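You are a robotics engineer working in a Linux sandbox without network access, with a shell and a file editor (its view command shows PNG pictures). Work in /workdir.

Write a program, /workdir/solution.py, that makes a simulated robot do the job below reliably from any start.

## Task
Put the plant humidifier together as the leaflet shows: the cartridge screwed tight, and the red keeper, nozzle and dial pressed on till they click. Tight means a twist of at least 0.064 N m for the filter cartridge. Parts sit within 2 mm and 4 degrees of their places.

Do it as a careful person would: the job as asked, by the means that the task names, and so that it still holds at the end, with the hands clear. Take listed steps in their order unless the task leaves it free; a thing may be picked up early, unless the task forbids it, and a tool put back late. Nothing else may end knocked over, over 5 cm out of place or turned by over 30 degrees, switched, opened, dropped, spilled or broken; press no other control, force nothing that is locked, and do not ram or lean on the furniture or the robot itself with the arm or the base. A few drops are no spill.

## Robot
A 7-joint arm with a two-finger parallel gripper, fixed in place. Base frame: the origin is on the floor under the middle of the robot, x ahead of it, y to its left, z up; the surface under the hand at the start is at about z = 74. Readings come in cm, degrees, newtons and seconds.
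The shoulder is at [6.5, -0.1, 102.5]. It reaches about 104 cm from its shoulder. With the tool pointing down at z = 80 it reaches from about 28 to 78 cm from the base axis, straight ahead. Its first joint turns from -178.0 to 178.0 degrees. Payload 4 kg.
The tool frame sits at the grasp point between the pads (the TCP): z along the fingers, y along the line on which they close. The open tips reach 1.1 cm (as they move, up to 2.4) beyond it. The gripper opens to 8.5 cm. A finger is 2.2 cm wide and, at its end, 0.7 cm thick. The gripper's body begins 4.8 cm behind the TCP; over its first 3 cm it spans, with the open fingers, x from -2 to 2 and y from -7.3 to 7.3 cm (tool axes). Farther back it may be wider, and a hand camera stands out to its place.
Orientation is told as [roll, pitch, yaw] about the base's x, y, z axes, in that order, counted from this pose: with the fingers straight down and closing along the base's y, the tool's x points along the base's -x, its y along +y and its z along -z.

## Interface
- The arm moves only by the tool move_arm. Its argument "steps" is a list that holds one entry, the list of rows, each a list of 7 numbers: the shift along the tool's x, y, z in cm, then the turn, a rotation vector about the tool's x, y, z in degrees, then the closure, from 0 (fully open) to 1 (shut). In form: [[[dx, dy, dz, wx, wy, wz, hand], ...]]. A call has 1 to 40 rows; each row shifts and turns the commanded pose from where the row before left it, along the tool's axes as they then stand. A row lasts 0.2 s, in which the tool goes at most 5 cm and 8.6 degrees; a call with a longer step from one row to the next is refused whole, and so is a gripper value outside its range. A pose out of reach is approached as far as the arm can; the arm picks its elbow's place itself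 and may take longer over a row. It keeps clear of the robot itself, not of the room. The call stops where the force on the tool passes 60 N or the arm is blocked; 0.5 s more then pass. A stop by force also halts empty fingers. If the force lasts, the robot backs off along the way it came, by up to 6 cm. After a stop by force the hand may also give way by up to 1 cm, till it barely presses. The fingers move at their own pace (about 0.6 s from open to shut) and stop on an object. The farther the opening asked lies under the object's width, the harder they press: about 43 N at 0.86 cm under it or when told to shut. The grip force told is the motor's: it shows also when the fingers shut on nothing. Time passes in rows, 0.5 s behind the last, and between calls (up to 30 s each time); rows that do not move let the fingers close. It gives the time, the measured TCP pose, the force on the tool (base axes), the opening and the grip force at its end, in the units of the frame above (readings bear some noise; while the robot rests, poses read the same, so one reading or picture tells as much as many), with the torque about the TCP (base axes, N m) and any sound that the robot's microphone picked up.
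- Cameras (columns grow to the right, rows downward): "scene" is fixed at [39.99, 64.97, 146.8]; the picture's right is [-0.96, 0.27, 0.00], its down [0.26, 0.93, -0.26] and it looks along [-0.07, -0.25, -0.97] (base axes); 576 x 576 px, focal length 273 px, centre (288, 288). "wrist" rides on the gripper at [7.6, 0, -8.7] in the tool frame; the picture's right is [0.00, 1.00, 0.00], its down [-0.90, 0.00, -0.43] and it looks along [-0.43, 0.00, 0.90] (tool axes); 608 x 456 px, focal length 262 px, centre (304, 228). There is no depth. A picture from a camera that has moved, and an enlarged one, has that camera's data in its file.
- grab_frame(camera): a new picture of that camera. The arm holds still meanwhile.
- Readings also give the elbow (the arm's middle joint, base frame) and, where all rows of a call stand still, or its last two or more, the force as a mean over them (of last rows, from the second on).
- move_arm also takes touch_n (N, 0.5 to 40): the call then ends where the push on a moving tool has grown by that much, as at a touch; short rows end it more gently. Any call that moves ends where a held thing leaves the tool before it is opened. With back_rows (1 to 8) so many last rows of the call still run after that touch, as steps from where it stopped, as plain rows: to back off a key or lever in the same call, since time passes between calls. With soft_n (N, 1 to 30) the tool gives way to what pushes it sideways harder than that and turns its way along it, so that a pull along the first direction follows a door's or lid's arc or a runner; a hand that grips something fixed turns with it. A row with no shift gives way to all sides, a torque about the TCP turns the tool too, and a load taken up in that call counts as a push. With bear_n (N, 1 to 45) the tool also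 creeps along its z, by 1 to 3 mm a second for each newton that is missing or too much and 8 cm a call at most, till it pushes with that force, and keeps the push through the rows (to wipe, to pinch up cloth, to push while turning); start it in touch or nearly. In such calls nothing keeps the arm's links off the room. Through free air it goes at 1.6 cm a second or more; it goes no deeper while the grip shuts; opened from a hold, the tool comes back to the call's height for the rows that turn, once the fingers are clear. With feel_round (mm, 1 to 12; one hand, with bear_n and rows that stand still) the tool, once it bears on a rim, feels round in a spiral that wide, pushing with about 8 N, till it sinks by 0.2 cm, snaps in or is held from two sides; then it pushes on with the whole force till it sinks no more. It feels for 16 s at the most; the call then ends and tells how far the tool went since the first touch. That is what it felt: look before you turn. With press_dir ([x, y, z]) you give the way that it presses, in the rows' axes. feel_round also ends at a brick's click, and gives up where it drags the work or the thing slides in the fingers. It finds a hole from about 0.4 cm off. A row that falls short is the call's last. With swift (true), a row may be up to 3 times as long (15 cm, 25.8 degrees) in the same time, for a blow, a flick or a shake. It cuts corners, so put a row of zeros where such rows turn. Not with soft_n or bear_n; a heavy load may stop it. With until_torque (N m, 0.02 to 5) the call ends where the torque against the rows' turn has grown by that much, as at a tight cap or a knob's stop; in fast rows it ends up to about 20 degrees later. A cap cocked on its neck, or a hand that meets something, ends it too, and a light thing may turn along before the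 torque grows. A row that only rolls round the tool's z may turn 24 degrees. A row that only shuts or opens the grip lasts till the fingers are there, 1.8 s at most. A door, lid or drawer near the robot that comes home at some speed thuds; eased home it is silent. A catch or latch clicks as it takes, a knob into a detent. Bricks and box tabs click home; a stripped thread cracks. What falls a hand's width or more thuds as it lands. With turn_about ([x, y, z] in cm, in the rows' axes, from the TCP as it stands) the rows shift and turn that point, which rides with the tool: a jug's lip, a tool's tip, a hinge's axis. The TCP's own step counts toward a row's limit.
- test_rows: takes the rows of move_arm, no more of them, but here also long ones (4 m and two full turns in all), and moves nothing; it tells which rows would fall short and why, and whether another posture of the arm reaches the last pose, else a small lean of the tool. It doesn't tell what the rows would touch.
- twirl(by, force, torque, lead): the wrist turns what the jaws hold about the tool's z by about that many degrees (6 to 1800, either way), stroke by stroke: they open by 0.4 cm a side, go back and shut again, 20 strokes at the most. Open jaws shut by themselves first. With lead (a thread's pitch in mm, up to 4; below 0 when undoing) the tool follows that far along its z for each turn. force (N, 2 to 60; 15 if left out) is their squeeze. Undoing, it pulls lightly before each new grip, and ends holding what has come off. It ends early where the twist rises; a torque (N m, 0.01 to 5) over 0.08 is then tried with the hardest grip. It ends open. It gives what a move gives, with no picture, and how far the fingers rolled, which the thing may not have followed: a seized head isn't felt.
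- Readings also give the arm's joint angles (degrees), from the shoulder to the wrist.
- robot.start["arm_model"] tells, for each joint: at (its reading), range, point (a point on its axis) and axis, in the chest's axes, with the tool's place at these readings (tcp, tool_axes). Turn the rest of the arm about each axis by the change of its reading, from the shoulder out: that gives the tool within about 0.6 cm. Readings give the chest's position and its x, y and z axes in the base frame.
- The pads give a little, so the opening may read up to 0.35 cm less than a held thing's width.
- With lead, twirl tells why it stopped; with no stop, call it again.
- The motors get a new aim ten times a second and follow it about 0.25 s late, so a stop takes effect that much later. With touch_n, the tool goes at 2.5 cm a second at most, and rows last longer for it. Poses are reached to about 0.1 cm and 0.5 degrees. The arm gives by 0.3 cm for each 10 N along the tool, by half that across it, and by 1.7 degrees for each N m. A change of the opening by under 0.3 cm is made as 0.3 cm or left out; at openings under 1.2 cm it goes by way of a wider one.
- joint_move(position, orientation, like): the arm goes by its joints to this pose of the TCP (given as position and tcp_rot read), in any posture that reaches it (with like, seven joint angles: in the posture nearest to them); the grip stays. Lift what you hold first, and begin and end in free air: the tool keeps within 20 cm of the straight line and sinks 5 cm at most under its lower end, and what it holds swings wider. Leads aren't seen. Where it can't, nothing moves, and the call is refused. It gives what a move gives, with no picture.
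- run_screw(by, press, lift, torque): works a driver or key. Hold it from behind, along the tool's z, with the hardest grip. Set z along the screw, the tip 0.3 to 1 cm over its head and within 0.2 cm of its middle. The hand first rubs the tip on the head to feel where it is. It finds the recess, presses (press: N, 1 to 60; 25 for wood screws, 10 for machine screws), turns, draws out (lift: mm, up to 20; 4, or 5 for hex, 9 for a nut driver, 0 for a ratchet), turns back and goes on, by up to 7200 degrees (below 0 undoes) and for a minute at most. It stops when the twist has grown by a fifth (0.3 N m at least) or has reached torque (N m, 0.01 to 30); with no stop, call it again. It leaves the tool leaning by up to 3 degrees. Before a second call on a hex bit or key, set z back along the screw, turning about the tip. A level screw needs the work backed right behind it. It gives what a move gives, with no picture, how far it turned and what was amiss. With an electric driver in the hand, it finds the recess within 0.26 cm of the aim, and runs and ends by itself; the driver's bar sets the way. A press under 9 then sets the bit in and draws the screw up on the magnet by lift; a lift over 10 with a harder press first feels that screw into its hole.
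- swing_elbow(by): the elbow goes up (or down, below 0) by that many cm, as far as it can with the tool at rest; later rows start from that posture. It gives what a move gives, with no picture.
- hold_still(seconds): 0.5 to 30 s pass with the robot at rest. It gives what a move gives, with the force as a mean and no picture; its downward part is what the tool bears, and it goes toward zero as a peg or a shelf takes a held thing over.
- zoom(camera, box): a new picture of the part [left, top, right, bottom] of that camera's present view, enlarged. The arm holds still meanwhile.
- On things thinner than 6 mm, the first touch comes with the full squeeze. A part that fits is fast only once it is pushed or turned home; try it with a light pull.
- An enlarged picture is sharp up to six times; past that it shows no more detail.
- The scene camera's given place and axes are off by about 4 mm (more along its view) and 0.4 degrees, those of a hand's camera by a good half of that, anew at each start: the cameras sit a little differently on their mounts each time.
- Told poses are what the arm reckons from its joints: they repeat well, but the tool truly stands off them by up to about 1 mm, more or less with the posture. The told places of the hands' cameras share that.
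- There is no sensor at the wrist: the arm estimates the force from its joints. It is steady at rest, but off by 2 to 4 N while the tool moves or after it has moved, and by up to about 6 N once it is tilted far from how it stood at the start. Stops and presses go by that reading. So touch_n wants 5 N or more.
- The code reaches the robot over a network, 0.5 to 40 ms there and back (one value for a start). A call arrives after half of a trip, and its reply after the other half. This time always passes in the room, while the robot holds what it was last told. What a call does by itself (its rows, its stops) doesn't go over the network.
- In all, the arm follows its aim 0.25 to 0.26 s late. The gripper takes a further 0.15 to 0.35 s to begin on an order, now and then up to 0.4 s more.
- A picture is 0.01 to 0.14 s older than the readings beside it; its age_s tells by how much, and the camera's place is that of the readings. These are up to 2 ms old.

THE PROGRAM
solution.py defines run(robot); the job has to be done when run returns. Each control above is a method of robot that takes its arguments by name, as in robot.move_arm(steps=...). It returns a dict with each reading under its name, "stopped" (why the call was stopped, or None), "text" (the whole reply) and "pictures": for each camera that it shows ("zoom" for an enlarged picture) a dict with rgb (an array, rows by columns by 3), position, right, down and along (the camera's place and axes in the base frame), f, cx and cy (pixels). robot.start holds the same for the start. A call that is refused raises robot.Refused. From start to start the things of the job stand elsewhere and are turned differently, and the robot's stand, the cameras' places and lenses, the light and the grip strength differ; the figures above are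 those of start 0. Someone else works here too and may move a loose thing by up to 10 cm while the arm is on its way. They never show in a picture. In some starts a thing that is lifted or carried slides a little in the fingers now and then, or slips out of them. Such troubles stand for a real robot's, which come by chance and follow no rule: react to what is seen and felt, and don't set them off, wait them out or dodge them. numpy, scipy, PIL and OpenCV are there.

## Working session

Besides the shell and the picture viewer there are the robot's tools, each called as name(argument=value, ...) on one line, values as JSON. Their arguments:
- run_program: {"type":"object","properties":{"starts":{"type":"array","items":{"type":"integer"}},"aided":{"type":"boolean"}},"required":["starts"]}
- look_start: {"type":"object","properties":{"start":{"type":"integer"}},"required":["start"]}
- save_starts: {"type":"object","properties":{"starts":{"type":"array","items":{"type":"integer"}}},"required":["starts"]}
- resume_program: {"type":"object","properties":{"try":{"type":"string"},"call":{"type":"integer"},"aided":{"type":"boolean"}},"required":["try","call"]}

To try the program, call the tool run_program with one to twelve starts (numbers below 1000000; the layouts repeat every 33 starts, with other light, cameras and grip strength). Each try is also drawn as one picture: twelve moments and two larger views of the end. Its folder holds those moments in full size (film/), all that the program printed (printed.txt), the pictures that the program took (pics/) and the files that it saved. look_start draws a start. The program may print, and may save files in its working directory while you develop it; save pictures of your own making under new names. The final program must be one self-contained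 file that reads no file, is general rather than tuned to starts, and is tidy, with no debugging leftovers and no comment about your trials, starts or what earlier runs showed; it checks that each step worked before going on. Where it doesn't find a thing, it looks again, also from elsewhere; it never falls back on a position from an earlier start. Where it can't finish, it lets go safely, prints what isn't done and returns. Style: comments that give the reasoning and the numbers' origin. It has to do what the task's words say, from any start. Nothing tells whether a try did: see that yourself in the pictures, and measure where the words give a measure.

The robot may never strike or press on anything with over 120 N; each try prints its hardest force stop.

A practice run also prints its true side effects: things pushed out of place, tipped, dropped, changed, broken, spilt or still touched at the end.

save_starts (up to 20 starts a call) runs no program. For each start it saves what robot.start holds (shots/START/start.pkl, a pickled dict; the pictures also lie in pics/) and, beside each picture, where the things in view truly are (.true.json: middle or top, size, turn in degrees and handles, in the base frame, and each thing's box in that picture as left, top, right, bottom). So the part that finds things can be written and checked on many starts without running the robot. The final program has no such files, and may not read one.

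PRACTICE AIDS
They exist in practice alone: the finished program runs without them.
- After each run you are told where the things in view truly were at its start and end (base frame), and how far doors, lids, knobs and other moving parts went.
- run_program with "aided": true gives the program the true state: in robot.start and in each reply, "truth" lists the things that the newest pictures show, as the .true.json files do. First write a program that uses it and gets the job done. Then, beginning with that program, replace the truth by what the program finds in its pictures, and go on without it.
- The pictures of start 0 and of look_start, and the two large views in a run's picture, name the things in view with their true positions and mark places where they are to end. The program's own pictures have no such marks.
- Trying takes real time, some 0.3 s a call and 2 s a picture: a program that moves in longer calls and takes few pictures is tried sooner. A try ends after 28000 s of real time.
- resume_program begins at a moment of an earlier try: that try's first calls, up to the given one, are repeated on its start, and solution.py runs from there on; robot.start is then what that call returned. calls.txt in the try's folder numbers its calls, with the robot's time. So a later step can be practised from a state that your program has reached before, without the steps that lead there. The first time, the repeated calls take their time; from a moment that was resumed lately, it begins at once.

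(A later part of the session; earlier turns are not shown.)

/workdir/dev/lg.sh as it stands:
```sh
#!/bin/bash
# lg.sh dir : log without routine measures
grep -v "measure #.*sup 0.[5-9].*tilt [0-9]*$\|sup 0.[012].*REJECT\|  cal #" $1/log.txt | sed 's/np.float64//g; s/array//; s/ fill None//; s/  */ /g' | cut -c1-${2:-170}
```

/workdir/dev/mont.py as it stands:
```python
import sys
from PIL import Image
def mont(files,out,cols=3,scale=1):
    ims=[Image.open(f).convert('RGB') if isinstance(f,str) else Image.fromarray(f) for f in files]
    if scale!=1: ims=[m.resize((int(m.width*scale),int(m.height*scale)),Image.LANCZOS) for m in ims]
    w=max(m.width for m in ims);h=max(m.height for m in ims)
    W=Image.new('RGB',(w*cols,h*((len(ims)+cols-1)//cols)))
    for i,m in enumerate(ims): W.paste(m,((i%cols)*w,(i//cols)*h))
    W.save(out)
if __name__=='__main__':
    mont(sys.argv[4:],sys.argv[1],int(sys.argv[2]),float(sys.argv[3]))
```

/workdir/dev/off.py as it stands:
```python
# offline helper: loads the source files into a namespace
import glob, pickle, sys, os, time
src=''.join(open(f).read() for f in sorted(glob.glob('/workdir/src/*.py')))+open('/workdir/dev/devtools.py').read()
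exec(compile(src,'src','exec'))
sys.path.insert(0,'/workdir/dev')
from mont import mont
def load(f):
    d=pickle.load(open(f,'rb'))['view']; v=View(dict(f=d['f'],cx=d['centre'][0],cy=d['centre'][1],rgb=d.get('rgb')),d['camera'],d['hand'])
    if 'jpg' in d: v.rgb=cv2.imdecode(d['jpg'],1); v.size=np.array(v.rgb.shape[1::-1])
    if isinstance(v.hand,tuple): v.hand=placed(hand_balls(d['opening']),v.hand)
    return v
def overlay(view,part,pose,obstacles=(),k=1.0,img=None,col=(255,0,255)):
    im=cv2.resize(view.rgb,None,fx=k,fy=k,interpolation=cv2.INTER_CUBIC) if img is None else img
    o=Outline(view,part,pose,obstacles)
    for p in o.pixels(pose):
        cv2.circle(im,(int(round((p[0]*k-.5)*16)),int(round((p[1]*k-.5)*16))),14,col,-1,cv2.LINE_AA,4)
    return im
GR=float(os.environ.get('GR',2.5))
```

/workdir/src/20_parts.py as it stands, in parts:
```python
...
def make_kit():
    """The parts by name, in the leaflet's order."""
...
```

run_program(starts=[30,26,24,28,100,101,102,103,104,105,106,107], aided=true)

```text
start 30: the program ran to its end; ended at 923 s after 557 calls; force stops 0; side effects: none; picture: runs/035_start30/film.png
truly, at the start (base frame, cm): humidifier base middle [37.4, 47.8, 77.0], turned -52.0 degrees; float ring middle [22.3, 55.9, 74.7], turned 1.0 degrees; humidifier tank middle [30.7, 67.5, 79.0], turned 177.0 degrees; mist pipe middle [55.8, 47.3, 81.5], turned 153.0 degrees; tank lid middle [51.6, 35.4, 75.4], turned 140.0 degrees; float keeper middle [23.5, 48.1, 74.7], turned 118.0 degrees; filter cartridge middle [16.7, 60.7, 75.3], turned 169.0 degrees; mist nozzle middle [41.8, 27.6, 75.3], turned -104.0 degrees; mist dial middle [46.1, 60.9, 74.9], turned 33.0 degrees; light module middle [-5.4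, 68.4, 74.9], turned 135.0 degrees; heat sink middle [2.9, 69.1, 75.5], turned 135.0 degrees; heat sink middle [8.4, 74.6, 75.5], turned 135.0 degrees; thumb knob middle [15.3, 73.0, 75.3], turned 135.0 degrees; pot saucer middle [-13.1, 80.3, 75.7], turned -45.0 degrees; lamp shade middle [13.7, 80.2, 76.2], turned 135.0 degrees
truly, at the end (base frame, cm): humidifier base middle [37.5, 47.6, 77.0], turned -56.0 degrees; humidifier tank middle [39.4, 48.9, 83.4], turned 162.0 degrees; mist pipe middle [39.4, 48.9, 84.9], turned 161.0 degrees; tank lid middle [39.4, 48.9, 89.1], turned 158.0 degrees; mist nozzle middle [39.4, 48.9, 92.8], turned -88.0 degrees; mist dial middle [32.2, 44.0, 77.8], turned -70.0 degrees; heat sink middle [2.9, 69.1, 75.5], turned 135.0 degrees
At the float ring: the float ring has been moved.
The humidifier is put together.

start 26: the program ran to its end; ended at 986 s after 610 calls; force stops 0; side effects: none; picture: runs/035_start26/film.png
truly, at the start (base frame, cm): humidifier base middle [49.2, 44.1, 77.0], turned 143.0 degrees; float ring middle [34.2, 44.1, 74.7], turned -143.0 degrees; humidifier tank middle [36.7, 60.8, 79.0], turned -19.0 degrees; mist pipe middle [67.1, 32.0, 81.5], turned 124.0 degrees; tank lid middle [51.3, 22.8, 75.4], turned -102.0 degrees; float keeper middle [21.9, 53.3, 74.7], turned 143.0 degrees; filter cartridge middle [20.0, 45.4, 75.3], turned -73.0 degrees; mist nozzle middle [24.7, 38.4, 75.3], turned 145.0 degrees; mist dial middle [62.5, 42.7, 74.9], turned -35.0 degrees; white name label middle [71.4, 11.3, 78.7], turned -45.0 degrees; purple name label middle [75.7, 15.6, 78.7], turned -45.0 degrees; label holder middle [73.5, 13.4, 75.5], turned -45.0 degrees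; purple corm cup middle [76.2, 3.7, 77.6], turned -125.0 degrees
truly, at the end (base frame, cm): humidifier base middle [43.8, 37.8, 77.0], turned -78.0 degrees; humidifier tank middle [46.1, 38.3, 83.4], turned -34.0 degrees; mist pipe middle [46.1, 38.3, 84.9], turned 144.0 degrees; tank lid middle [46.1, 38.2, 89.1], turned -84.0 degrees; mist nozzle middle [46.1, 38.3, 92.8], turned 125.0 degrees; mist dial middle [37.5, 36.4, 77.8], turned -82.0 degrees; heat sink middle [10.0, 62.0, 75.5], turned 135.0 degrees; thumb knob middle [22.4, 66.0, 75.3], turned 135.0 degrees; heat sink middle [15.5, 67.5, 75.5], turned 135.0 degrees; light module middle [1.7, 61.4, 74.9], turned 135.0 degrees
At the float ring: the base slipped out of the fingers.
The humidifier is put together.

start 24: the program ran to its end; ended at 2387 s after 1074 calls; force stops 0; side effects: none; picture: runs/035_start24/film.png
truly, at the start (base frame, cm): humidifier base middle [36.2, 53.4, 77.0], turned -36.0 degrees; float ring middle [25.2, 57.9, 74.7], turned 154.0 degrees; humidifier tank middle [31.5, 71.9, 79.0], turned 75.0 degrees; mist pipe middle [59.8, 42.2, 81.5], turned 104.0 degrees; tank lid middle [44.5, 27.9, 75.4], turned 78.0 degrees; float keeper middle [30.7, 41.0, 74.7], turned -113.0 degrees; filter cartridge middle [14.3, 65.6, 75.3], turned 48.0 degrees; mist nozzle middle [22.8, 45.0, 75.3], turned 61.0 degrees; mist dial middle [34.1, 33.2, 74.9], turned 66.0 degrees
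truly, at the end (base frame, cm): humidifier base middle [36.3, 53.4, 77.0], turned -36.0 degrees; humidifier tank middle [37.7, 55.4, 83.4], turned 65.0 degrees; mist pipe middle [37.7, 55.4, 84.9], turned 120.0 degrees; tank lid middle [37.8, 55.4, 89.1], turned 88.0 degrees; mist nozzle middle [22.8, 45.0, 75.3], turned 61.0 degrees; mist dial middle [34.1, 33.2, 74.9], turned 66.0 degrees; heat sink middle [2.9, 69.1, 75.5], turned 135.0 degrees; thumb knob middle [15.3, 73.0, 75.3], turned 135.0 degrees
At the cartridge: the cartridge slipped out of the fingers.
At the nozzle: the nozzle is not where it seemed to be.
At the nozzle: the nozzle is nowhere to be seen.
At the nozzle: what the fingers closed on is not as wide as the nozzle.
At the nozzle: the nozzle has been moved.
At the nozzle: the nozzle has been moved.
At the nozzle: the nozzle has been moved.
At the nozzle: the nozzle has been moved.
At the nozzle: the nozzle has been moved.
At the nozzle: the nozzle has been moved.
At the nozzle: the nozzle has been moved.
At the nozzle: the nozzle is not where it seemed to be.
At the nozzle: the nozzle has been moved.
Not done: nozzle, dial.

start 28: the program ran to its end; ended at 1202 s after 715 calls; force stops 0; side effects: none; picture: runs/035_start28/film.png
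truly, at the start (base frame, cm): humidifier base middle [46.7, 36.1, 77.0], turned 161.0 degrees; float ring middle [53.2, 25.6, 74.7], turned -114.0 degrees; humidifier tank middle [35.5, 47.9, 79.0], turned 134.0 degrees; mist pipe middle [78.6, 43.4, 81.5], turned 159.0 degrees; tank lid middle [65.9, 28.1, 75.4], turned -133.0 degrees; float keeper middle [22.5, 50.7, 74.7], turned 143.0 degrees; filter cartridge middle [61.7, 48.2, 75.3], turned 126.0 degrees; mist nozzle middle [63.9, 39.9, 75.3], turned -21.0 degrees; mist dial middle [52.2, 15.4, 74.9], turned -54.0 degrees; white name label middle [78.5, 11.3, 78.7], turned -45.0 degrees
truly, at the end (base frame, cm): humidifier base middle [46.7, 35.6, 77.0], turned 154.0 degrees; humidifier tank middle [45.6, 33.6, 83.4], turned 118.0 degrees; mist pipe middle [45.6, 33.5, 84.9], turned -132.0 degrees; tank lid middle [45.5, 33.6, 89.1], turned -118.0 degrees; mist nozzle middle [45.6, 33.6, 92.8], turned -16.0 degrees; mist dial middle [49.5, 41.4, 77.8], turned 2.0 degrees; heat sink middle [17.0, 62.0, 75.5], turned 135.0 degrees; light module middle [8.8, 61.4, 74.9], turned 135.0 degrees; heat sink middle [22.6, 67.5, 75.5], turned 135.0 degrees; thumb knob middle [29.5, 66.0, 75.3], turned 135.0 degrees
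At the float ring: the float ring has been moved.
At the cartridge: the cartridge slipped out of the fingers.
The humidifier is put together.

start 100: the program ran to its end; ended at 1158 s after 733 calls; force stops 0; side effects: none; picture: runs/035_start100/film.png
truly, at the start (base frame, cm): humidifier base middle [54.2, 38.2, 77.0], turned 134.0 degrees; float ring middle [37.1, 37.4, 74.7], turned 131.0 degrees; humidifier tank middle [41.9, 45.9, 79.0], turned 146.0 degrees; mist pipe middle [75.5, 35.0, 81.5], turned 138.0 degrees; tank lid middle [59.0, 18.2, 75.4], turned -127.0 degrees; float keeper middle [43.3, 58.5, 74.7], turned 51.0 degrees; filter cartridge middle [35.2, 27.2, 75.3], turned -109.0 degrees; mist nozzle middle [62.4, 32.3, 75.3], turned 160.0 degrees; mist dial middle [51.4, 23.4, 74.9], turned 137.0 degrees; heat sink middle [13.5, 58.5, 75.5], turned 135.0 degrees; light module middle [5.2, 57.8, 74.9], turned 135.0 degrees; heat sink middle [19.0, 64.0, 75.5], turned 135.0 degrees; thumb knob middle [26.0, 62.4, 75.3], turned 135.0 degrees; lamp shade middle [24.3, 69.6, 76.2], turned 135.0 degrees; pot saucer middle [-2.5, 69.7, 75.7], turned -45.0 degrees; thumb knob middle [31.3, 67.7, 75.3], turned 135.0 degrees
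truly, at the end (base frame, cm): humidifier base middle [49.6, 33.8, 77.0], turned -89.0 degrees; humidifier tank middle [51.9, 33.7, 83.4], turned 112.0 degrees; mist pipe middle [52.0, 33.8, 84.9], turned 118.0 degrees; tank lid middle [52.0, 33.7, 89.1], turned -108.0 degrees; mist nozzle middle [52.0, 33.8, 92.8], turned -176.0 degrees; mist dial middle [43.2, 33.6, 77.8], turned -12.0 degrees; heat sink middle [13.5, 58.5, 75.5], turned 135.0 degrees; thumb knob middle [26.0, 62.4, 75.3], turned 135.0 degrees; heat sink middle [19.0, 64.0, 75.5], turned 135.0 degrees; light module middle [5.2, 57.8, 74.9], turned 135.0 degrees
At the float ring: the tank has been moved.
At the tank: the tank slipped out of the fingers.
At the tank: the tank slipped out of the fingers.
At the tank: the tank slipped out of the fingers.
The humidifier is put together.

start 101: the program ran to its end; ended at 908 s after 543 calls; force stops 0; side effects: none; picture: runs/035_start101/film.png
truly, at the start (base frame, cm): humidifier base middle [43.1, 50.1, 77.0], turned -45.0 degrees; float ring middle [38.9, 36.6, 74.7], turned -81.0 degrees; humidifier tank middle [36.2, 63.3, 79.0], turned -128.0 degrees; mist pipe middle [63.4, 41.1, 81.5], turned 116.0 degrees; tank lid middle [46.9, 30.2, 75.4], turned -131.0 degrees; float keeper middle [39.3, 24.2, 74.7], turned -5.0 degrees; filter cartridge middle [33.7, 42.6, 75.3], turned -49.0 degrees; mist nozzle middle [27.2, 56.6, 75.3], turned -104.0 degrees; mist dial middle [17.9, 41.1, 74.9], turned -93.0 degrees; white name label middle [67.9, 14.8, 78.7], turned -45.0 degrees; purple name label middle [72.1, 19.1, 78.7], turned -45.0 degrees; label holder middle [70.0, 17.0, 75.5], turned -45.0 degrees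; purple corm cup middle [72.7, 7.2, 77.6], turned -125.0 degrees; white corm cup middle [79.1, 13.6, 77.6], turned 175.0 degrees; white corm cup middle [78.5, 1.4, 77.6], turned 135.0 degrees
truly, at the end (base frame, cm): humidifier base middle [43.0, 50.0, 77.0], turned -45.0 degrees; humidifier tank middle [44.7, 51.8, 83.4], turned -139.0 degrees; mist pipe middle [44.7, 51.7, 84.9], turned 136.0 degrees; tank lid middle [44.7, 51.8, 89.1], turned -114.0 degrees; mist nozzle middle [44.7, 51.7, 92.8], turned -116.0 degrees; mist dial middle [38.5, 45.5, 77.8], turned 9.0 degrees; heat sink middle [6.4, 65.5, 75.5], turned 135.0 degrees; thumb knob middle [18.9, 69.5, 75.3], turned 135.0 degrees
The humidifier is put together.

start 102: the program ran to its end; ended at 928 s after 578 calls; force stops 0; side effects: none; picture: runs/035_start102/film.png
truly, at the start (base frame, cm): humidifier base middle [27.7, 38.6, 77.0], turned -134.0 degrees; float ring middle [57.3, 38.7, 74.7], turned 49.0 degrees; humidifier tank middle [42.6, 42.5, 79.0], turned -136.0 degrees; mist pipe middle [62.2, 18.3, 81.5], turned 133.0 degrees; tank lid middle [55.0, 26.4, 75.4], turned -129.0 degrees; float keeper middle [34.6, 23.2, 74.7], turned -121.0 degrees; filter cartridge middle [39.4, 26.6, 75.3], turned 133.0 degrees; mist nozzle middle [65.9, 32.6, 75.3], turned 42.0 degrees; mist dial middle [43.7, 19.1, 74.9], turned -69.0 degrees; thumb knob middle [22.4, 58.9, 75.3], turned 135.0 degrees; heat sink middle [10.0, 54.9, 75.5], turned 135.0 degrees; thumb knob middle [27.7, 64.2, 75.3], turned 135.0 degrees; heat sink middle [15.5, 60.5, 75.5], turned 135.0 degrees
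truly, at the end (base frame, cm): humidifier base middle [27.9, 38.5, 77.0], turned -140.0 degrees; humidifier tank middle [29.4, 36.7, 83.4], turned -129.0 degrees; mist pipe middle [29.4, 36.7, 84.9], turned 172.0 degrees; tank lid middle [29.4, 36.7, 89.1], turned -99.0 degrees; mist nozzle middle [29.4, 36.7, 92.8], turned 89.0 degrees; mist dial middle [23.8, 43.4, 77.8], turned 31.0 degrees; heat sink middle [10.0, 54.9, 75.5], turned 135.0 degrees; light module middle [1.7, 54.3, 74.9], turned 135.0 degrees; heat sink middle [15.5, 60.5, 75.5], turned 135.0 degrees; thumb knob middle [22.4, 58.9, 75.3], turned 135.0 degrees; lamp shade middle [20.8, 66.0, 76.2], turned 135.0 degrees; thumb knob middle [27.7, 64.2, 75.3], turned 135.0 degrees; lamp shade middle [26.2, 71.4, 76.2], turned 135.0 degrees
The humidifier is put together.

start 103: the program ran to its end; ended at 1057 s after 640 calls; force stops 0; side effects: none; picture: runs/035_start103/film.png
truly, at the start (base frame, cm): humidifier base middle [59.1, 40.4, 77.0], turned -55.0 degrees; float ring middle [47.4, 32.1, 74.7], turned 11.0 degrees; humidifier tank middle [44.0, 51.6, 79.0], turned 37.0 degrees; mist pipe middle [78.8, 39.3, 81.5], turned 164.0 degrees; tank lid middle [70.1, 22.1, 75.4], turned 27.0 degrees; float keeper middle [48.8, 25.0, 74.7], turned 151.0 degrees; filter cartridge middle [39.1, 40.7, 75.3], turned -57.0 degrees; mist nozzle middle [55.7, 17.6, 75.3], turned -159.0 degrees; mist dial middle [73.0, 48.9, 74.9], turned 161.0 degrees; heat sink middle [24.1, 62.0, 75.5], turned 135.0 degrees; light module middle [15.8, 61.4, 74.9], turned 135.0 degrees; heat sink middle [29.6, 67.5, 75.5], turned 135.0 degrees; thumb knob middle [36.6, 66.0, 75.3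], turned 135.0 degrees; lamp shade middle [34.9, 73.1, 76.2], turned 135.0 degrees; thumb knob middle [41.9, 71.3, 75.3], turned 135.0 degrees
truly, at the end (base frame, cm): humidifier base middle [59.1, 41.0, 77.0], turned -63.0 degrees; humidifier tank middle [61.3, 42.1, 83.4], turned 22.0 degrees; tank lid middle [61.3, 42.1, 89.1], turned 46.0 degrees; mist nozzle middle [61.3, 42.1, 92.8], turned 158.0 degrees; mist dial middle [53.4, 38.0, 77.8], turned -60.0 degrees; heat sink middle [24.1, 62.0, 75.5], turned 135.0 degrees; light module middle [15.8, 61.4, 74.9], turned 135.0 degrees
The humidifier is put together.

start 104: the program ran to its end; ended at 875 s after 524 calls; force stops 0; side effects: none; picture: runs/035_start104/film.png
truly, at the start (base frame, cm): humidifier base middle [52.4, 40.1, 77.0], turned -38.0 degrees; float ring middle [55.9, 15.6, 74.7], turned -54.0 degrees; humidifier tank middle [39.9, 58.1, 79.0], turned 28.0 degrees; mist pipe middle [69.9, 38.6, 81.5], turned 165.0 degrees; tank lid middle [62.1, 29.2, 75.4], turned 133.0 degrees; float keeper middle [37.5, 34.5, 74.7], turned -150.0 degrees; filter cartridge middle [42.9, 28.6, 75.3], turned -168.0 degrees; mist nozzle middle [53.7, 23.9, 75.3], turned -70.0 degrees; mist dial middle [28.9, 52.3, 74.9], turned 93.0 degrees; white name label middle [78.5, 11.3, 78.7], turned -45.0 degrees
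truly, at the end (base frame, cm): humidifier base middle [52.3, 40.5, 77.0], turned -44.0 degrees; humidifier tank middle [54.1, 42.1, 83.4], turned 8.0 degrees; mist pipe middle [54.0, 42.2, 84.9], turned 173.0 degrees; tank lid middle [54.1, 42.1, 89.1], turned 146.0 degrees; mist nozzle middle [54.0, 42.2, 92.9], turned -57.0 degrees; mist dial middle [47.9, 35.9, 77.8], turned 67.0 degrees; heat sink middle [17.0, 62.0, 75.5], turned 135.0 degrees; thumb knob middle [29.5, 66.0, 75.3], turned 135.0 degrees; light module middle [8.8, 61.4, 74.9], turned 135.0 degrees
The humidifier is put together.

start 105: the program ran to its end; ended at 1018 s after 620 calls; force stops 0; side effects: none; picture: runs/035_start105/film.png
truly, at the start (base frame, cm): humidifier base middle [42.8, 45.4, 77.0], turned -35.0 degrees; float ring middle [29.3, 47.6, 74.7], turned -72.0 degrees; humidifier tank middle [33.3, 60.5, 79.0], turned -60.0 degrees; mist pipe middle [62.0, 39.5, 81.5], turned 134.0 degrees; tank lid middle [52.5, 34.4, 75.4], turned 135.0 degrees; float keeper middle [43.3, 30.1, 74.7], turned 36.0 degrees; filter cartridge middle [16.7, 59.1, 75.3], turned 68.0 degrees; mist nozzle middle [47.9, 24.5, 75.3], turned 6.0 degrees; mist dial middle [33.6, 29.6, 74.9], turned 27.0 degrees; white name label middle [67.9, 14.8, 78.7], turned -45.0 degrees; purple name label middle [72.1, 19.1, 78.7], turned -45.0 degrees; label holder middle [70.0, 17.0, 75.5], turned -45.0 degrees; purple corm cup middle [72.7, 7.2, 77.6], turned -125.0 degrees
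truly, at the end (base frame, cm): humidifier base middle [42.9, 45.6, 77.0], turned -37.0 degrees; humidifier tank middle [44.4, 47.5, 83.4], turned -73.0 degrees; mist pipe middle [44.4, 47.4, 84.9], turned 151.0 degrees; tank lid middle [44.4, 47.4, 89.1], turned 121.0 degrees; mist nozzle middle [44.4, 47.4, 92.8], turned 27.0 degrees; mist dial middle [39.1, 40.4, 77.8], turned -90.0 degrees; heat sink middle [6.4, 65.5, 75.5], turned 135.0 degrees; thumb knob middle [18.9, 69.5, 75.3], turned 135.0 degrees
At the float ring: the float ring has been moved.
At the lid: the lid slipped out of the fingers.
The humidifier is put together.

start 106: the program ran to its end; ended at 873 s after 471 calls; force stops 0; side effects: none; picture: runs/035_start106/film.png
truly, at the start (base frame, cm): humidifier base middle [44.0, 39.4, 77.0], turned -46.0 degrees; float ring middle [31.4, 29.5, 74.7], turned 160.0 degrees; humidifier tank middle [29.2, 53.5, 79.0], turned 84.0 degrees; mist pipe middle [67.6, 38.9, 81.5], turned 110.0 degrees; tank lid middle [57.6, 28.3, 75.4], turned 120.0 degrees; float keeper middle [58.0, 44.1, 74.7], turned -7.0 degrees; filter cartridge middle [39.8, 47.8, 75.3], turned -51.0 degrees; mist nozzle middle [74.6, 44.1, 75.3], turned -25.0 degrees; mist dial middle [46.2, 25.2, 74.9], turned 173.0 degrees; purple name label middle [75.7, 15.6, 78.7], turned -45.0 degrees; humidifier leaflet middle [58.2, 68.6, 87.3], turned -42.0 degrees
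truly, at the end (base frame, cm): humidifier base middle [45.1, 29.2, 77.4], turned 75.0 degrees; float ring middle [41.9, 26.8, 78.3], turned 8.0 degrees; humidifier tank middle [29.2, 53.5, 79.0], turned 84.0 degrees; mist pipe middle [67.6, 38.9, 81.5], turned 110.0 degrees; tank lid middle [58.2, 28.5, 75.4], turned 124.0 degrees; float keeper middle [41.7, 26.8, 80.1], turned 166.0 degrees; filter cartridge middle [43.4, 33.0, 79.6], turned -37.0 degrees; mist nozzle middle [74.6, 44.1, 75.3], turned -25.0 degrees; mist dial middle [47.0, 23.8, 74.9], turned 178.0 degrees; white name label middle [71.4, 11.3, 78.7], turned -45.0 degrees
At the cartridge: the base is no longer where it was.
At the cartridge: no free way up or down for the hand.
At the cartridge: no free way up or down for the hand.
At the cartridge: no free way up or down for the hand.
At the cartridge: no free way up or down for the hand.
At the cartridge: no free way up or down for the hand.
At the cartridge: no free way up or down for the hand.
At the cartridge: no free way up or down for the hand.
At the cartridge: no free way up or down for the hand.
Not done: cartridge, tank, pipe, lid, nozzle, dial.

start 107: the program ran to its end; ended at 956 s after 567 calls; force stops 0; side effects: none; picture: runs/035_start107/film.png
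truly, at the start (base frame, cm): humidifier base middle [52.1, 38.2, 77.0], turned -18.0 degrees; float ring middle [30.6, 48.4, 74.7], turned -111.0 degrees; humidifier tank middle [40.5, 60.4, 79.0], turned -129.0 degrees; mist pipe middle [69.4, 27.1, 81.5], turned 134.0 degrees; tank lid middle [59.8, 20.3, 75.4], turned 151.0 degrees; filter cartridge middle [17.0, 51.3, 75.3], turned 152.0 degrees; mist nozzle middle [30.5, 36.9, 75.3], turned 120.0 degrees; mist dial middle [40.0, 30.4, 74.9], turned 60.0 degrees; heat sink middle [13.5, 58.5, 75.5], turned 135.0 degrees; light module middle [5.2, 57.8, 74.9], turned 135.0 degrees; heat sink middle [19.0, 64.0, 75.5], turned 135.0 degrees
truly, at the end (base frame, cm): humidifier base middle [51.9, 38.8, 77.0], turned -27.0 degrees; humidifier tank middle [53.0, 41.0, 83.4], turned -149.0 degrees; mist pipe middle [53.0, 41.0, 84.9], turned 152.0 degrees; tank lid middle [53.0, 41.0, 89.1], turned 171.0 degrees; mist nozzle middle [53.0, 41.0, 92.8], turned 104.0 degrees; mist dial middle [49.1, 33.1, 77.8], turned -6.0 degrees
At the keeper: the keeper has been moved.
The humidifier is put together.
```

```bash
cd /workdir && grep -n "nozzle\|TROUBLE" runs/035_start24/log.txt | sed 's/  */ /g' | cut -c1-150 | head -60
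```

```text
2: 9 station 48.75 42.00 -0.05 missing ['base', 'float ring', 'keeper', 'cartridge', 'tank', 'pipe', 'lid', 'nozzle', 'dial']
11: 17 measure #10 nozzle sup 0.41 fill 0.86/0.00 moved [-0.42 0.25 -0.05] turn 0.0 ERR [-3.33 39.28 0. ] ang 0 tilt 0 REJECT
12: 18 measure #11 nozzle sup 0.59 fill 0.55/0.00 moved [-0.6 0.35 0.11] turn 0.0 ERR [-8.61 33.92 0.16] ang 0 tilt 0
32: 55 measure #28 nozzle sup 0.42 fill 0.94/0.05 moved [-0.44 1. 0. ] turn 0.0 ERR [-9.04 34.92 -0.02] ang 0 tilt 0 REJECT
34: 57 measure #30 nozzle sup 0.44 fill 0.71/0.04 moved [-1.55 0.69 0. ] turn 1.5 ERR [-9.92 35.35 0.33] ang 90 tilt 0 REJECT
35: 58 measure #31 nozzle sup 0.44 fill 0.78/0.03 moved [-0.46 0.12 0. ] turn 0.0 ERR [-10.62 36.51 0.33] ang 90 tilt 0 REJECT
36: 59 measure #32 nozzle sup 0.89 fill 0.00/0.00 moved [ 1.42 -0.78 0. ] turn 1.6 ERR [40.65 -4.91 0.33] ang 90 tilt 0 REJECT
39: 66 station 67.02 42.17 -44.97 missing ['nozzle']
41: 68 measure #35 nozzle sup 0.41 fill 0.99/0.00 moved [-0.24 0.18 0. ] turn 0.2 ERR [-8.75 34.02 0.33] ang 90 tilt 0 REJECT
42: 69 measure #36 nozzle sup 0.39 fill 1.00/0.00 moved [-0.23 -0.47 0. ] turn 0.8 ERR [-8.78 34.1 0.33] ang 90 tilt 0 REJECT
43: 70 measure #37 nozzle sup 0.44 fill 0.59/0.00 moved [0.6 1.43 0. ] turn 0.5 ERR [-9.78 38.06 0.33] ang 90 tilt 0 REJECT
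44: 71 measure #38 nozzle sup 0.46 fill 0.56/0.00 moved [-1.27 0.58 0. ] turn 0.0 ERR [-9.79 38.07 0.33] ang 90 tilt 0 REJECT
45: 74 station 50.96 62.07 -0.41 missing ['nozzle']
46: 75 measure #40 nozzle sup 0.54 fill 0.76/0.00 moved [-0.02 -0.18 0. ] turn 0.6 ERR [-8.58 34.51 0.33] ang 90 tilt 0
68: 125 measure #54 nozzle sup 0.39 fill 1.00/0.00 moved [-0.36 -0.31 0. ] turn 0.3 ERR [-8.95 34.21 0.33] ang 90 tilt 0 REJECT
70: 127 measure #56 nozzle sup 0.40 fill 0.96/0.00 moved [-0.14 -0.81 0. ] turn 0.6 ERR [-8.88 34. 0.33] ang 90 tilt 0 REJECT
71: 128 measure #57 nozzle sup 0.40 fill 1.00/0.00 moved [-0.47 -0.31 0. ] turn 0.8 ERR [-8.89 34. 0.33] ang 90 tilt 0 REJECT
72: 129 measure #58 nozzle sup 0.37 fill 0.75/0.00 moved [ 0.18 -0.55 0. ] turn 1.2 ERR [-9.67 37.03 0.33] ang 90 tilt 0 REJECT
73: 130 measure #59 nozzle sup 0.94 fill 0.00/0.00 moved [-0.14 -0.53 0. ] turn 1.1 ERR [48.74 -0.59 0.33] ang 90 tilt 0 REJECT
74: 133 station 68.49 62.20 -45.09 missing ['nozzle']
76: 135 measure #62 nozzle sup 0.41 fill 0.82/0.07 moved [-1.6 1.62 0. ] turn 0.3 ERR [-10.4 36.52 0.33] ang 90 tilt 0 REJECT
77: 136 measure #63 nozzle sup 0.40 fill 0.91/0.05 moved [-0.24 0.85 0. ] turn 0.2 ERR [-9.92 36.87 0.33] ang 90 tilt 0 REJECT
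78: 137 measure #64 nozzle sup 0.82 fill 0.00/0.00 moved [ 1.38 -0.82 0. ] turn 3.4 ERR [40.81 -5.14 0.33] ang 90 tilt 0 REJECT
80: 142 station 53.81 61.86 44.79 missing ['nozzle']
81: 143 measure #66 nozzle sup 0.42 fill 1.00/0.00 moved [-0.33 -0.1 0. ] turn 0.4 ERR [-8.54 34.37 0.33] ang 90 tilt 0 REJECT
82: 144 measure #67 nozzle sup 0.44 fill 0.99/0.00 moved [ 0.1 -0.39 0. ] turn 0.6 ERR [-8.57 34.45 0.33] ang 90 tilt 0 REJECT
83: 145 measure #68 nozzle sup 0.49 fill 0.51/0.19 moved [0.02 1.6 0. ] turn 3.1 ERR [-11.99 37.64 0.33] ang 90 tilt 0 REJECT
84: 146 measure #69 nozzle sup 0.41 fill 0.75/0.00 moved [-0.4 -1.48 0. ] turn 1.1 ERR [-10.58 36.65 0.33] ang 90 tilt 0 REJECT
85: 147 measure #70 nozzle sup 0.34 fill 0.46/0.53 moved [0.49 1.17 0. ] turn 0.1 ERR [ -1.66 -10.13 0.33] ang 90 tilt 0 REJECT
87: 150 station 68.51 52.28 -44.96 missing ['nozzle']
88: 151 measure #72 nozzle sup 0.41 fill 0.96/0.03 moved [-0.13 -0.25 0. ] turn 0.0 ERR [-8.69 34.25 0.33] ang 90 tilt 0 REJECT
89: 152 measure #73 nozzle sup 0.43 fill 0.66/0.02 moved [0.7 0.19 0. ] turn 0.0 ERR [-9.03 37.45 -0.02] ang 0 tilt 0 REJECT
90: 153 measure #74 nozzle sup 0.90 fill 0.00/0.00 moved [0.67 0.15 0. ] turn 3.4 ERR [39.79 -3.49 0.33] ang 90 tilt 0 REJECT
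91: 154 measure #75 nozzle sup 0.94 fill 0.00/0.00 moved [ 1.5 -0.29 0. ] turn 0.0 ERR [44.52 -4.42 -0.02] ang 0 tilt 0 REJECT
92: 155 measure #76 nozzle sup 0.98 fill 0.00/0.00 moved [-1.08 0.19 0. ] turn 1.3 ERR [45.74 -4.26 0.33] ang 90 tilt 0 REJECT
94: 158 station 90.12 62.08 -0.27 missing ['nozzle']
95: 159 measure #78 nozzle sup 0.44 fill 0.79/0.16 moved [ 0.89 -0.17 0. ] turn 1.4 ERR [-8.41 36.28 0.33] ang 90 tilt 0 REJECT
96: 160 measure #79 nozzle sup 0.42 fill 0.83/0.15 moved [0.47 0.84 0. ] turn 1.0 ERR [-8.42 36.28 0.33] ang 90 tilt 0 REJECT
97: 161 measure #80 nozzle sup 0.43 fill 0.78/0.13 moved [0.46 0.64 0. ] turn 0.6 ERR [-8.42 36.27 0.33] ang 90 tilt 0 REJECT
98: 164 station 50.01 61.95 -0.36 missing ['nozzle']
99: 165 measure #82 nozzle sup 0.49 fill 0.61/0.00 moved [-0.49 0.13 0. ] turn 1.6 ERR [-8.5 34.5 0.33] ang 90 tilt 0
119: 219 measure #94 nozzle sup 0.35 fill 0.99/0.00 moved [-0.49 -0.47 0. ] turn 0.7 ERR [-8.99 34.03 0.33] ang 90 tilt 0 REJECT
121: 221 measure #96 nozzle sup 0.42 fill 1.00/0.00 moved [-0.42 -0.45 0. ] turn 0.2 ERR [-8.97 33.84 0.33] ang 90 tilt 0 REJECT
122: 222 measure #97 nozzle sup 0.43 fill 0.55/0.01 moved [1.33 1.27 0. ] turn 0.4 ERR [-9.47 38.53 0.33] ang 90 tilt 0 REJECT
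123: 223 measure #98 nozzle sup 0.00 fill 0.00/0.00 moved [-0.59 -0.9 0. ] turn 0.0 ERR [46.6 -2.17 -0.02] ang 0 tilt 0 REJECT
124: 224 measure #99 nozzle sup 0.98 fill 0.00/0.00 moved [-0.15 -0.34 0. ] turn 2.7 ERR [48.1 -1.69 0.33] ang 90 tilt 0 REJECT
125: 227 station 72.45 62.24 -44.80 missing ['nozzle']
128: 230 measure #103 nozzle sup 0.44 fill 0.83/0.09 moved [-0.5 1.4 0. ] turn 0.7 ERR [-9.58 36.81 0.33] ang 90 tilt 0 REJECT
129: 231 measure #104 nozzle sup 0.45 fill 0.85/0.08 moved [0.08 0.25 0. ] turn 1.2 ERR [-9.54 36.44 0.33] ang 90 tilt 0 REJECT
132: 238 station 90.28 62.23 -0.38 missing ['nozzle']
133: 239 measure #106 nozzle sup 0.45 fill 0.79/0.17 moved [0.28 0.18 0. ] turn 0.3 ERR [-8.58 35.77 0.33] ang 90 tilt 0 REJECT
134: 240 measure #107 nozzle sup 0.41 fill 0.84/0.04 moved [-0.51 1.08 0. ] turn 0.2 ERR [-8.43 36.23 0.33] ang 90 tilt 0 REJECT
135: 241 measure #108 nozzle sup 0.39 fill 0.76/0.13 moved [0.48 0.61 0. ] turn 0.0 ERR [-8.38 36.19 0.33] ang 90 tilt 0 REJECT
136: 244 station 51.15 61.78 44.60 missing ['nozzle']
137: 245 measure #110 nozzle sup 0.43 fill 0.95/0.00 moved [-0.31 0.01 0. ] turn 0.5 ERR [-8.59 34.43 0.33] ang 90 tilt 0 REJECT
138: 246 measure #111 nozzle sup 0.40 fill 0.98/0.00 moved [ 0.05 -0.62 0. ] turn 0.4 ERR [-8.57 34.37 0.33] ang 90 tilt 0 REJECT
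139: 247 measure #112 nozzle sup 0.40 fill 0.68/0.09 moved [0.24 1.14 0. ] turn 0.5 ERR [-11.88 37.18 0.33] ang 90 tilt 0 REJECT
140: 248 measure #113 nozzle sup 0.41 fill 0.55/0.05 moved [-1.51 0.43 0. ] turn 1.1 ERR [-11.85 38.12 0.33] ang 90 tilt 0 REJECT
141: 249 measure #114 nozzle sup 0.46 fill 0.73/0.00 moved [ 0.72 -1.63 0. ] turn 0.0 ERR [ -0.21 -14.16 0.33] ang 90 tilt 0 REJECT
143: 254 station 66.70 62.22 -44.70 missing ['nozzle']
```

```bash
cd /workdir && dev/lg.sh runs/035_start106 | tail -62 | head -52
```

```text
 290 grip #94 cartridge sup 0.65 moved [-0.07 0.02 0.02] turn 0.4 ERR [-0.05 0.02 0.1 ] ang 0 tilt 0
 294 set down cartridge [ 0.03 -0.01 0.11] drop 0.00 load 1.50
 302 station 56.06 42.27 -0.11 missing []
 309 move cartridge 0.27 tilt 0.00 None
 324 took cartridge 2.57 44.50 miss [ 0.02 0.02 -0. ]
 324 inward 4 10.61 14.50 [1.5 4.1 1.5]
 326 peek 2 0 2
 331 grip #106 cartridge sup 0.77 moved [ 0.01 -0.03 0.04] turn 0.9 ERR [ 0.04 -0.09 0.1 ] ang 1 tilt 0
 337 grip #108 cartridge sup 0.76 moved [0.03 0.01 0.02] turn 0.1 ERR [ 0.05 -0.09 0.13] ang 1 tilt 1
 341 above [-0.01 -0.03 0.38]
 343 down [ 0.03 -0.07 0.45] [-2.1 -3. 0.1] True
 344 > twirl {'by': 360, 'force': 20, 'torque': 0.078, 'lead': 1.5}
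 344 < 527.70 [43.52, 33.63, 82.24] [1.0, 1.5, 86.4] F [-0.18, 0.03, 0.74] M [0.11, -0.06, 0.13] w 3.84 0.10 ['fingers rolled: 360.0', 'strokes: 3']
 345 > twirl {'by': 360, 'force': 20, 'torque': 0.078, 'lead': 1.5}
 345 < 560.50 [43.31, 33.58, 82.47] [1.1, 1.5, 86.4] F [-2.09, 1.54, -1.13] M [-0.23, -0.27, 0.18] w 3.84 0.00 ['fingers rolled: 360.0', 'strokes: 3']
 346 > twirl {'by': 360, 'force': 20, 'torque': 0.078, 'lead': 1.5}
 346 < 604.40 [43.22, 33.36, 83.06] [1.5, -1.1, -175.3] F [-1.98, 1.06, 0.44] M [-0.17, -0.23, 0.04] w 0.00 35.50 ['fingers rolled: 259.0', 'strokes: 3', 'stopped: the gr
 350 NOT FAST cartridge 609.40
 351 measure #109 cartridge sup 0.32 fill 0.34/0.00 moved [ 0.37 -0.18 0. ] turn 0.0 ERR [ 0.6 0.79 -0.07] ang 0 tilt 0 REJECT
 354 station 42.68 41.98 0.02 missing []
 367 station 42.08 42.16 -0.13 missing []
 371 move cartridge 0.46 tilt 0.00 None
 388 took cartridge 2.57 36.70 miss [-0.01 -0. -0.01]
 389 > twirl {'by': -1405.0, 'force': 30, 'lead': -1.5}
 389 < 744.20 [43.18, 32.43, 82.21] [-0.1, -0.1, 66.3] F [-0.47, -0.52, -0.69] M [-0.05, 0.0, 0.08] w 3.84 0.00 ['fingers rolled: -880.0', 'strokes: 6']
 395 peek 2 0 2
 397 across 12 [ 28. 36. -18. 94. 14. 52. 35.] off [-11. 1. -18. -1. 13. 1. -11.]
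 398 grip #125 cartridge sup 0.50 moved [ 0.03 0.06 -0.89] turn 0.1 ERR [ 0.07 -0.07 -0.91] ang 0 tilt 12
 399 TROUBLE the base is no longer where it was 
 401 across 1 [ 30. 36. -18. 91. 13. 55. 34.] off [-11. 2. -18. -1. 13. 1. -11.]
 404 grip #127 cartridge sup 0.49 moved [ 0. -0.03 0.01] turn 0.2 ERR [ 0.01 -0.14 -0.91] ang 0 tilt 14
 410 set down cartridge [-0.01 0.06 0.28] drop 0.00 load -4.80
 416 across 8 [ 23. -4. -17. 122. -3. 32. 4.] off [-18. 0. -17. -1. -3. 0. 4.]
 417 station 41.52 42.03 0.13 missing ['base', 'float ring', 'keeper']
 422 box 2.50 -35.31 -29.29
 422 measure #133 base sup 0.30 fill 0.54/0.29 moved [-0.59 -0.35 0. ] turn 2.4 ERR [ 6.27 -1.75 -0.37] ang 17 tilt 4 REJECT
 423 measure #134 dial sup 0.55 fill 0.51/0.00 moved [0.08 0.29 0. ] turn 0.0 ERR [ 0.04 -0.1 0.03] ang 0 tilt 0 REJECT
 424 measure #135 dial sup 0.54 fill 0.51/0.00 moved [-0.48 0.76 0. ] turn 0.0 ERR [ 0.03 -0.1 0.03] ang 0 tilt 0 REJECT
 427 station 40.52 41.96 -44.77 missing ['base', 'float ring', 'keeper', 'dial']
 428 box 6.24 -21.25 10.29
 428 measure #137 base sup 0.32 fill 0.54/0.31 moved [-0.81 -0.57 0. ] turn 5.6 ERR [ 6.03 -1.73 -0.37] ang 21 tilt 4 REJECT
 431 across 16 [ 2. 21. -35. 96. -17. 50. 66.] off [-25. 3. -35. -0. 16. -6. -14.]
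 435 straightened [25.2, 17.7, -1.9, 97.4, -32.3, 54.4, 78.8]
 436 station 44.29 51.91 44.71 missing ['base', 'float ring', 'keeper']
 439 no box
 442 station 17.21 62.00 44.94 missing ['base', 'float ring', 'keeper']
 444 across 19 [ 97. 54. 39. 38. -0. 96. -91.] off [ 11. 2. 39. 2. -29. -3. 12.]
 447 station 69.82 61.94 -89.92 missing ['base', 'float ring', 'keeper']
 448 box -19.19 357.37 378.69
 448 move base 0.80 tilt 0.00 [34.41 38.69 74.03]
 452 across 16 [ 31. 24. -12. 80. 5. 76. 27.] off [ -8. 1. -12. -0. 5. 0. -5.]
 463 took base 2.16 37.40 miss [-0.05 0. 0.06]
```

```bash
cd /workdir && grep -A16 "^ 324   took" runs/035_start106/log.txt | sed 's/  */ /g' | cut -c1-330 | tail -12; cat > /tmp/k.py <<'E'
exec(open('/workdir/dev/off.py').read())
d=sys.argv[1]; ims=[]
for n in sys.argv[3:]:
    f=glob.glob(d+'/k%03d_*'%int(n))[0]; k=pickle.load(open(f,'rb')); v=load(f)
    ims.append(overlay(v,make_kit()[k['part']],k['pose']) if 'part' in k else v.rgb)
    print(f.split('/')[-1],{n[-9:]:(t['centre'],t['yaw'],t['tilt']) for n,t in k['truth'].items() if n in ('humidifier base','filter cartridge')})
mont(ims,'/workdir/v/a.png',3,float(sys.argv[2]))
E
cp /tmp/k.py dev/k.py; python3 dev/k.py runs/035_start106 0.8 107 108 109 110 124 125
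```

```text
 337 grip #108 cartridge sup 0.76 fill None moved [0.03 0.01 0.02] turn 0.1 ERR [ 0.05 -0.09 0.13] ang 1 tilt 1
 341 above [-0.01 -0.03 0.38]
 343 down [ 0.03 -0.07 0.45] [-2.1 -3. 0.1] True
 344 > twirl {'by': 360, 'force': 20, 'torque': 0.078, 'lead': 1.5}
 344 < 527.70 [43.52, 33.63, 82.24] [1.0, 1.5, 86.4] F [-0.18, 0.03, 0.74] M [0.11, -0.06, 0.13] w 3.84 0.10 ['fingers rolled: 360.0', 'strokes: 3']
 345 > twirl {'by': 360, 'force': 20, 'torque': 0.078, 'lead': 1.5}
 345 < 560.50 [43.31, 33.58, 82.47] [1.1, 1.5, 86.4] F [-2.09, 1.54, -1.13] M [-0.23, -0.27, 0.18] w 3.84 0.00 ['fingers rolled: 360.0', 'strokes: 3']
 346 > twirl {'by': 360, 'force': 20, 'torque': 0.078, 'lead': 1.5}
 346 < 604.40 [43.22, 33.36, 83.06] [1.5, -1.1, -175.3] F [-1.98, 1.06, 0.44] M [-0.17, -0.23, 0.04] w 0.00 35.50 ['fingers rolled: 259.0', 'strokes: 3', 'stopped: the grip shut on nothing']
 350 NOT FAST cartridge 609.40
 351 measure #109 cartridge sup 0.32 fill 0.34/0.00 moved [ 0.37 -0.18 0. ] turn 0.0 ERR [ 0.6 0.79 -0.07] ang 0 tilt 0 REJECT
 354 station 42.68 41.98 0.02 missing []
k107_measure_base.pkl {'cartridge': ([43.3, 31.7, 83.1], -154.0, 0), 'fier base': ([41.1, 36.9, 77.0], -91.0, 0)}
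k108_grip_cartridge.pkl {'cartridge': ([43.4, 33.7, 81.1], -154.0, 1), 'fier base': ([41.1, 36.9, 77.0], -91.0, 0)}
k109_measure_cartridge.pkl {'cartridge': ([43.2, 32.6, 79.1], -38.0, 0), 'fier base': ([41.1, 36.0, 77.0], -94.0, 0)}
k110_survey.pkl {'cartridge': ([43.2, 32.6, 79.1], -38.0, 0), 'fier base': ([41.1, 36.0, 77.0], -94.0, 0)}
k124_measure_cartridge.pkl {'cartridge': ([43.2, 32.6, 79.1], -38.0, 0), 'fier base': ([41.1, 36.0, 77.0], -94.0, 0)}
k125_grip_cartridge.pkl {'cartridge': ([43.1, 30.7, 83.3], -37.0, 12), 'fier base': ([44.4, 27.5, 80.2], 71.0, 12)}
```

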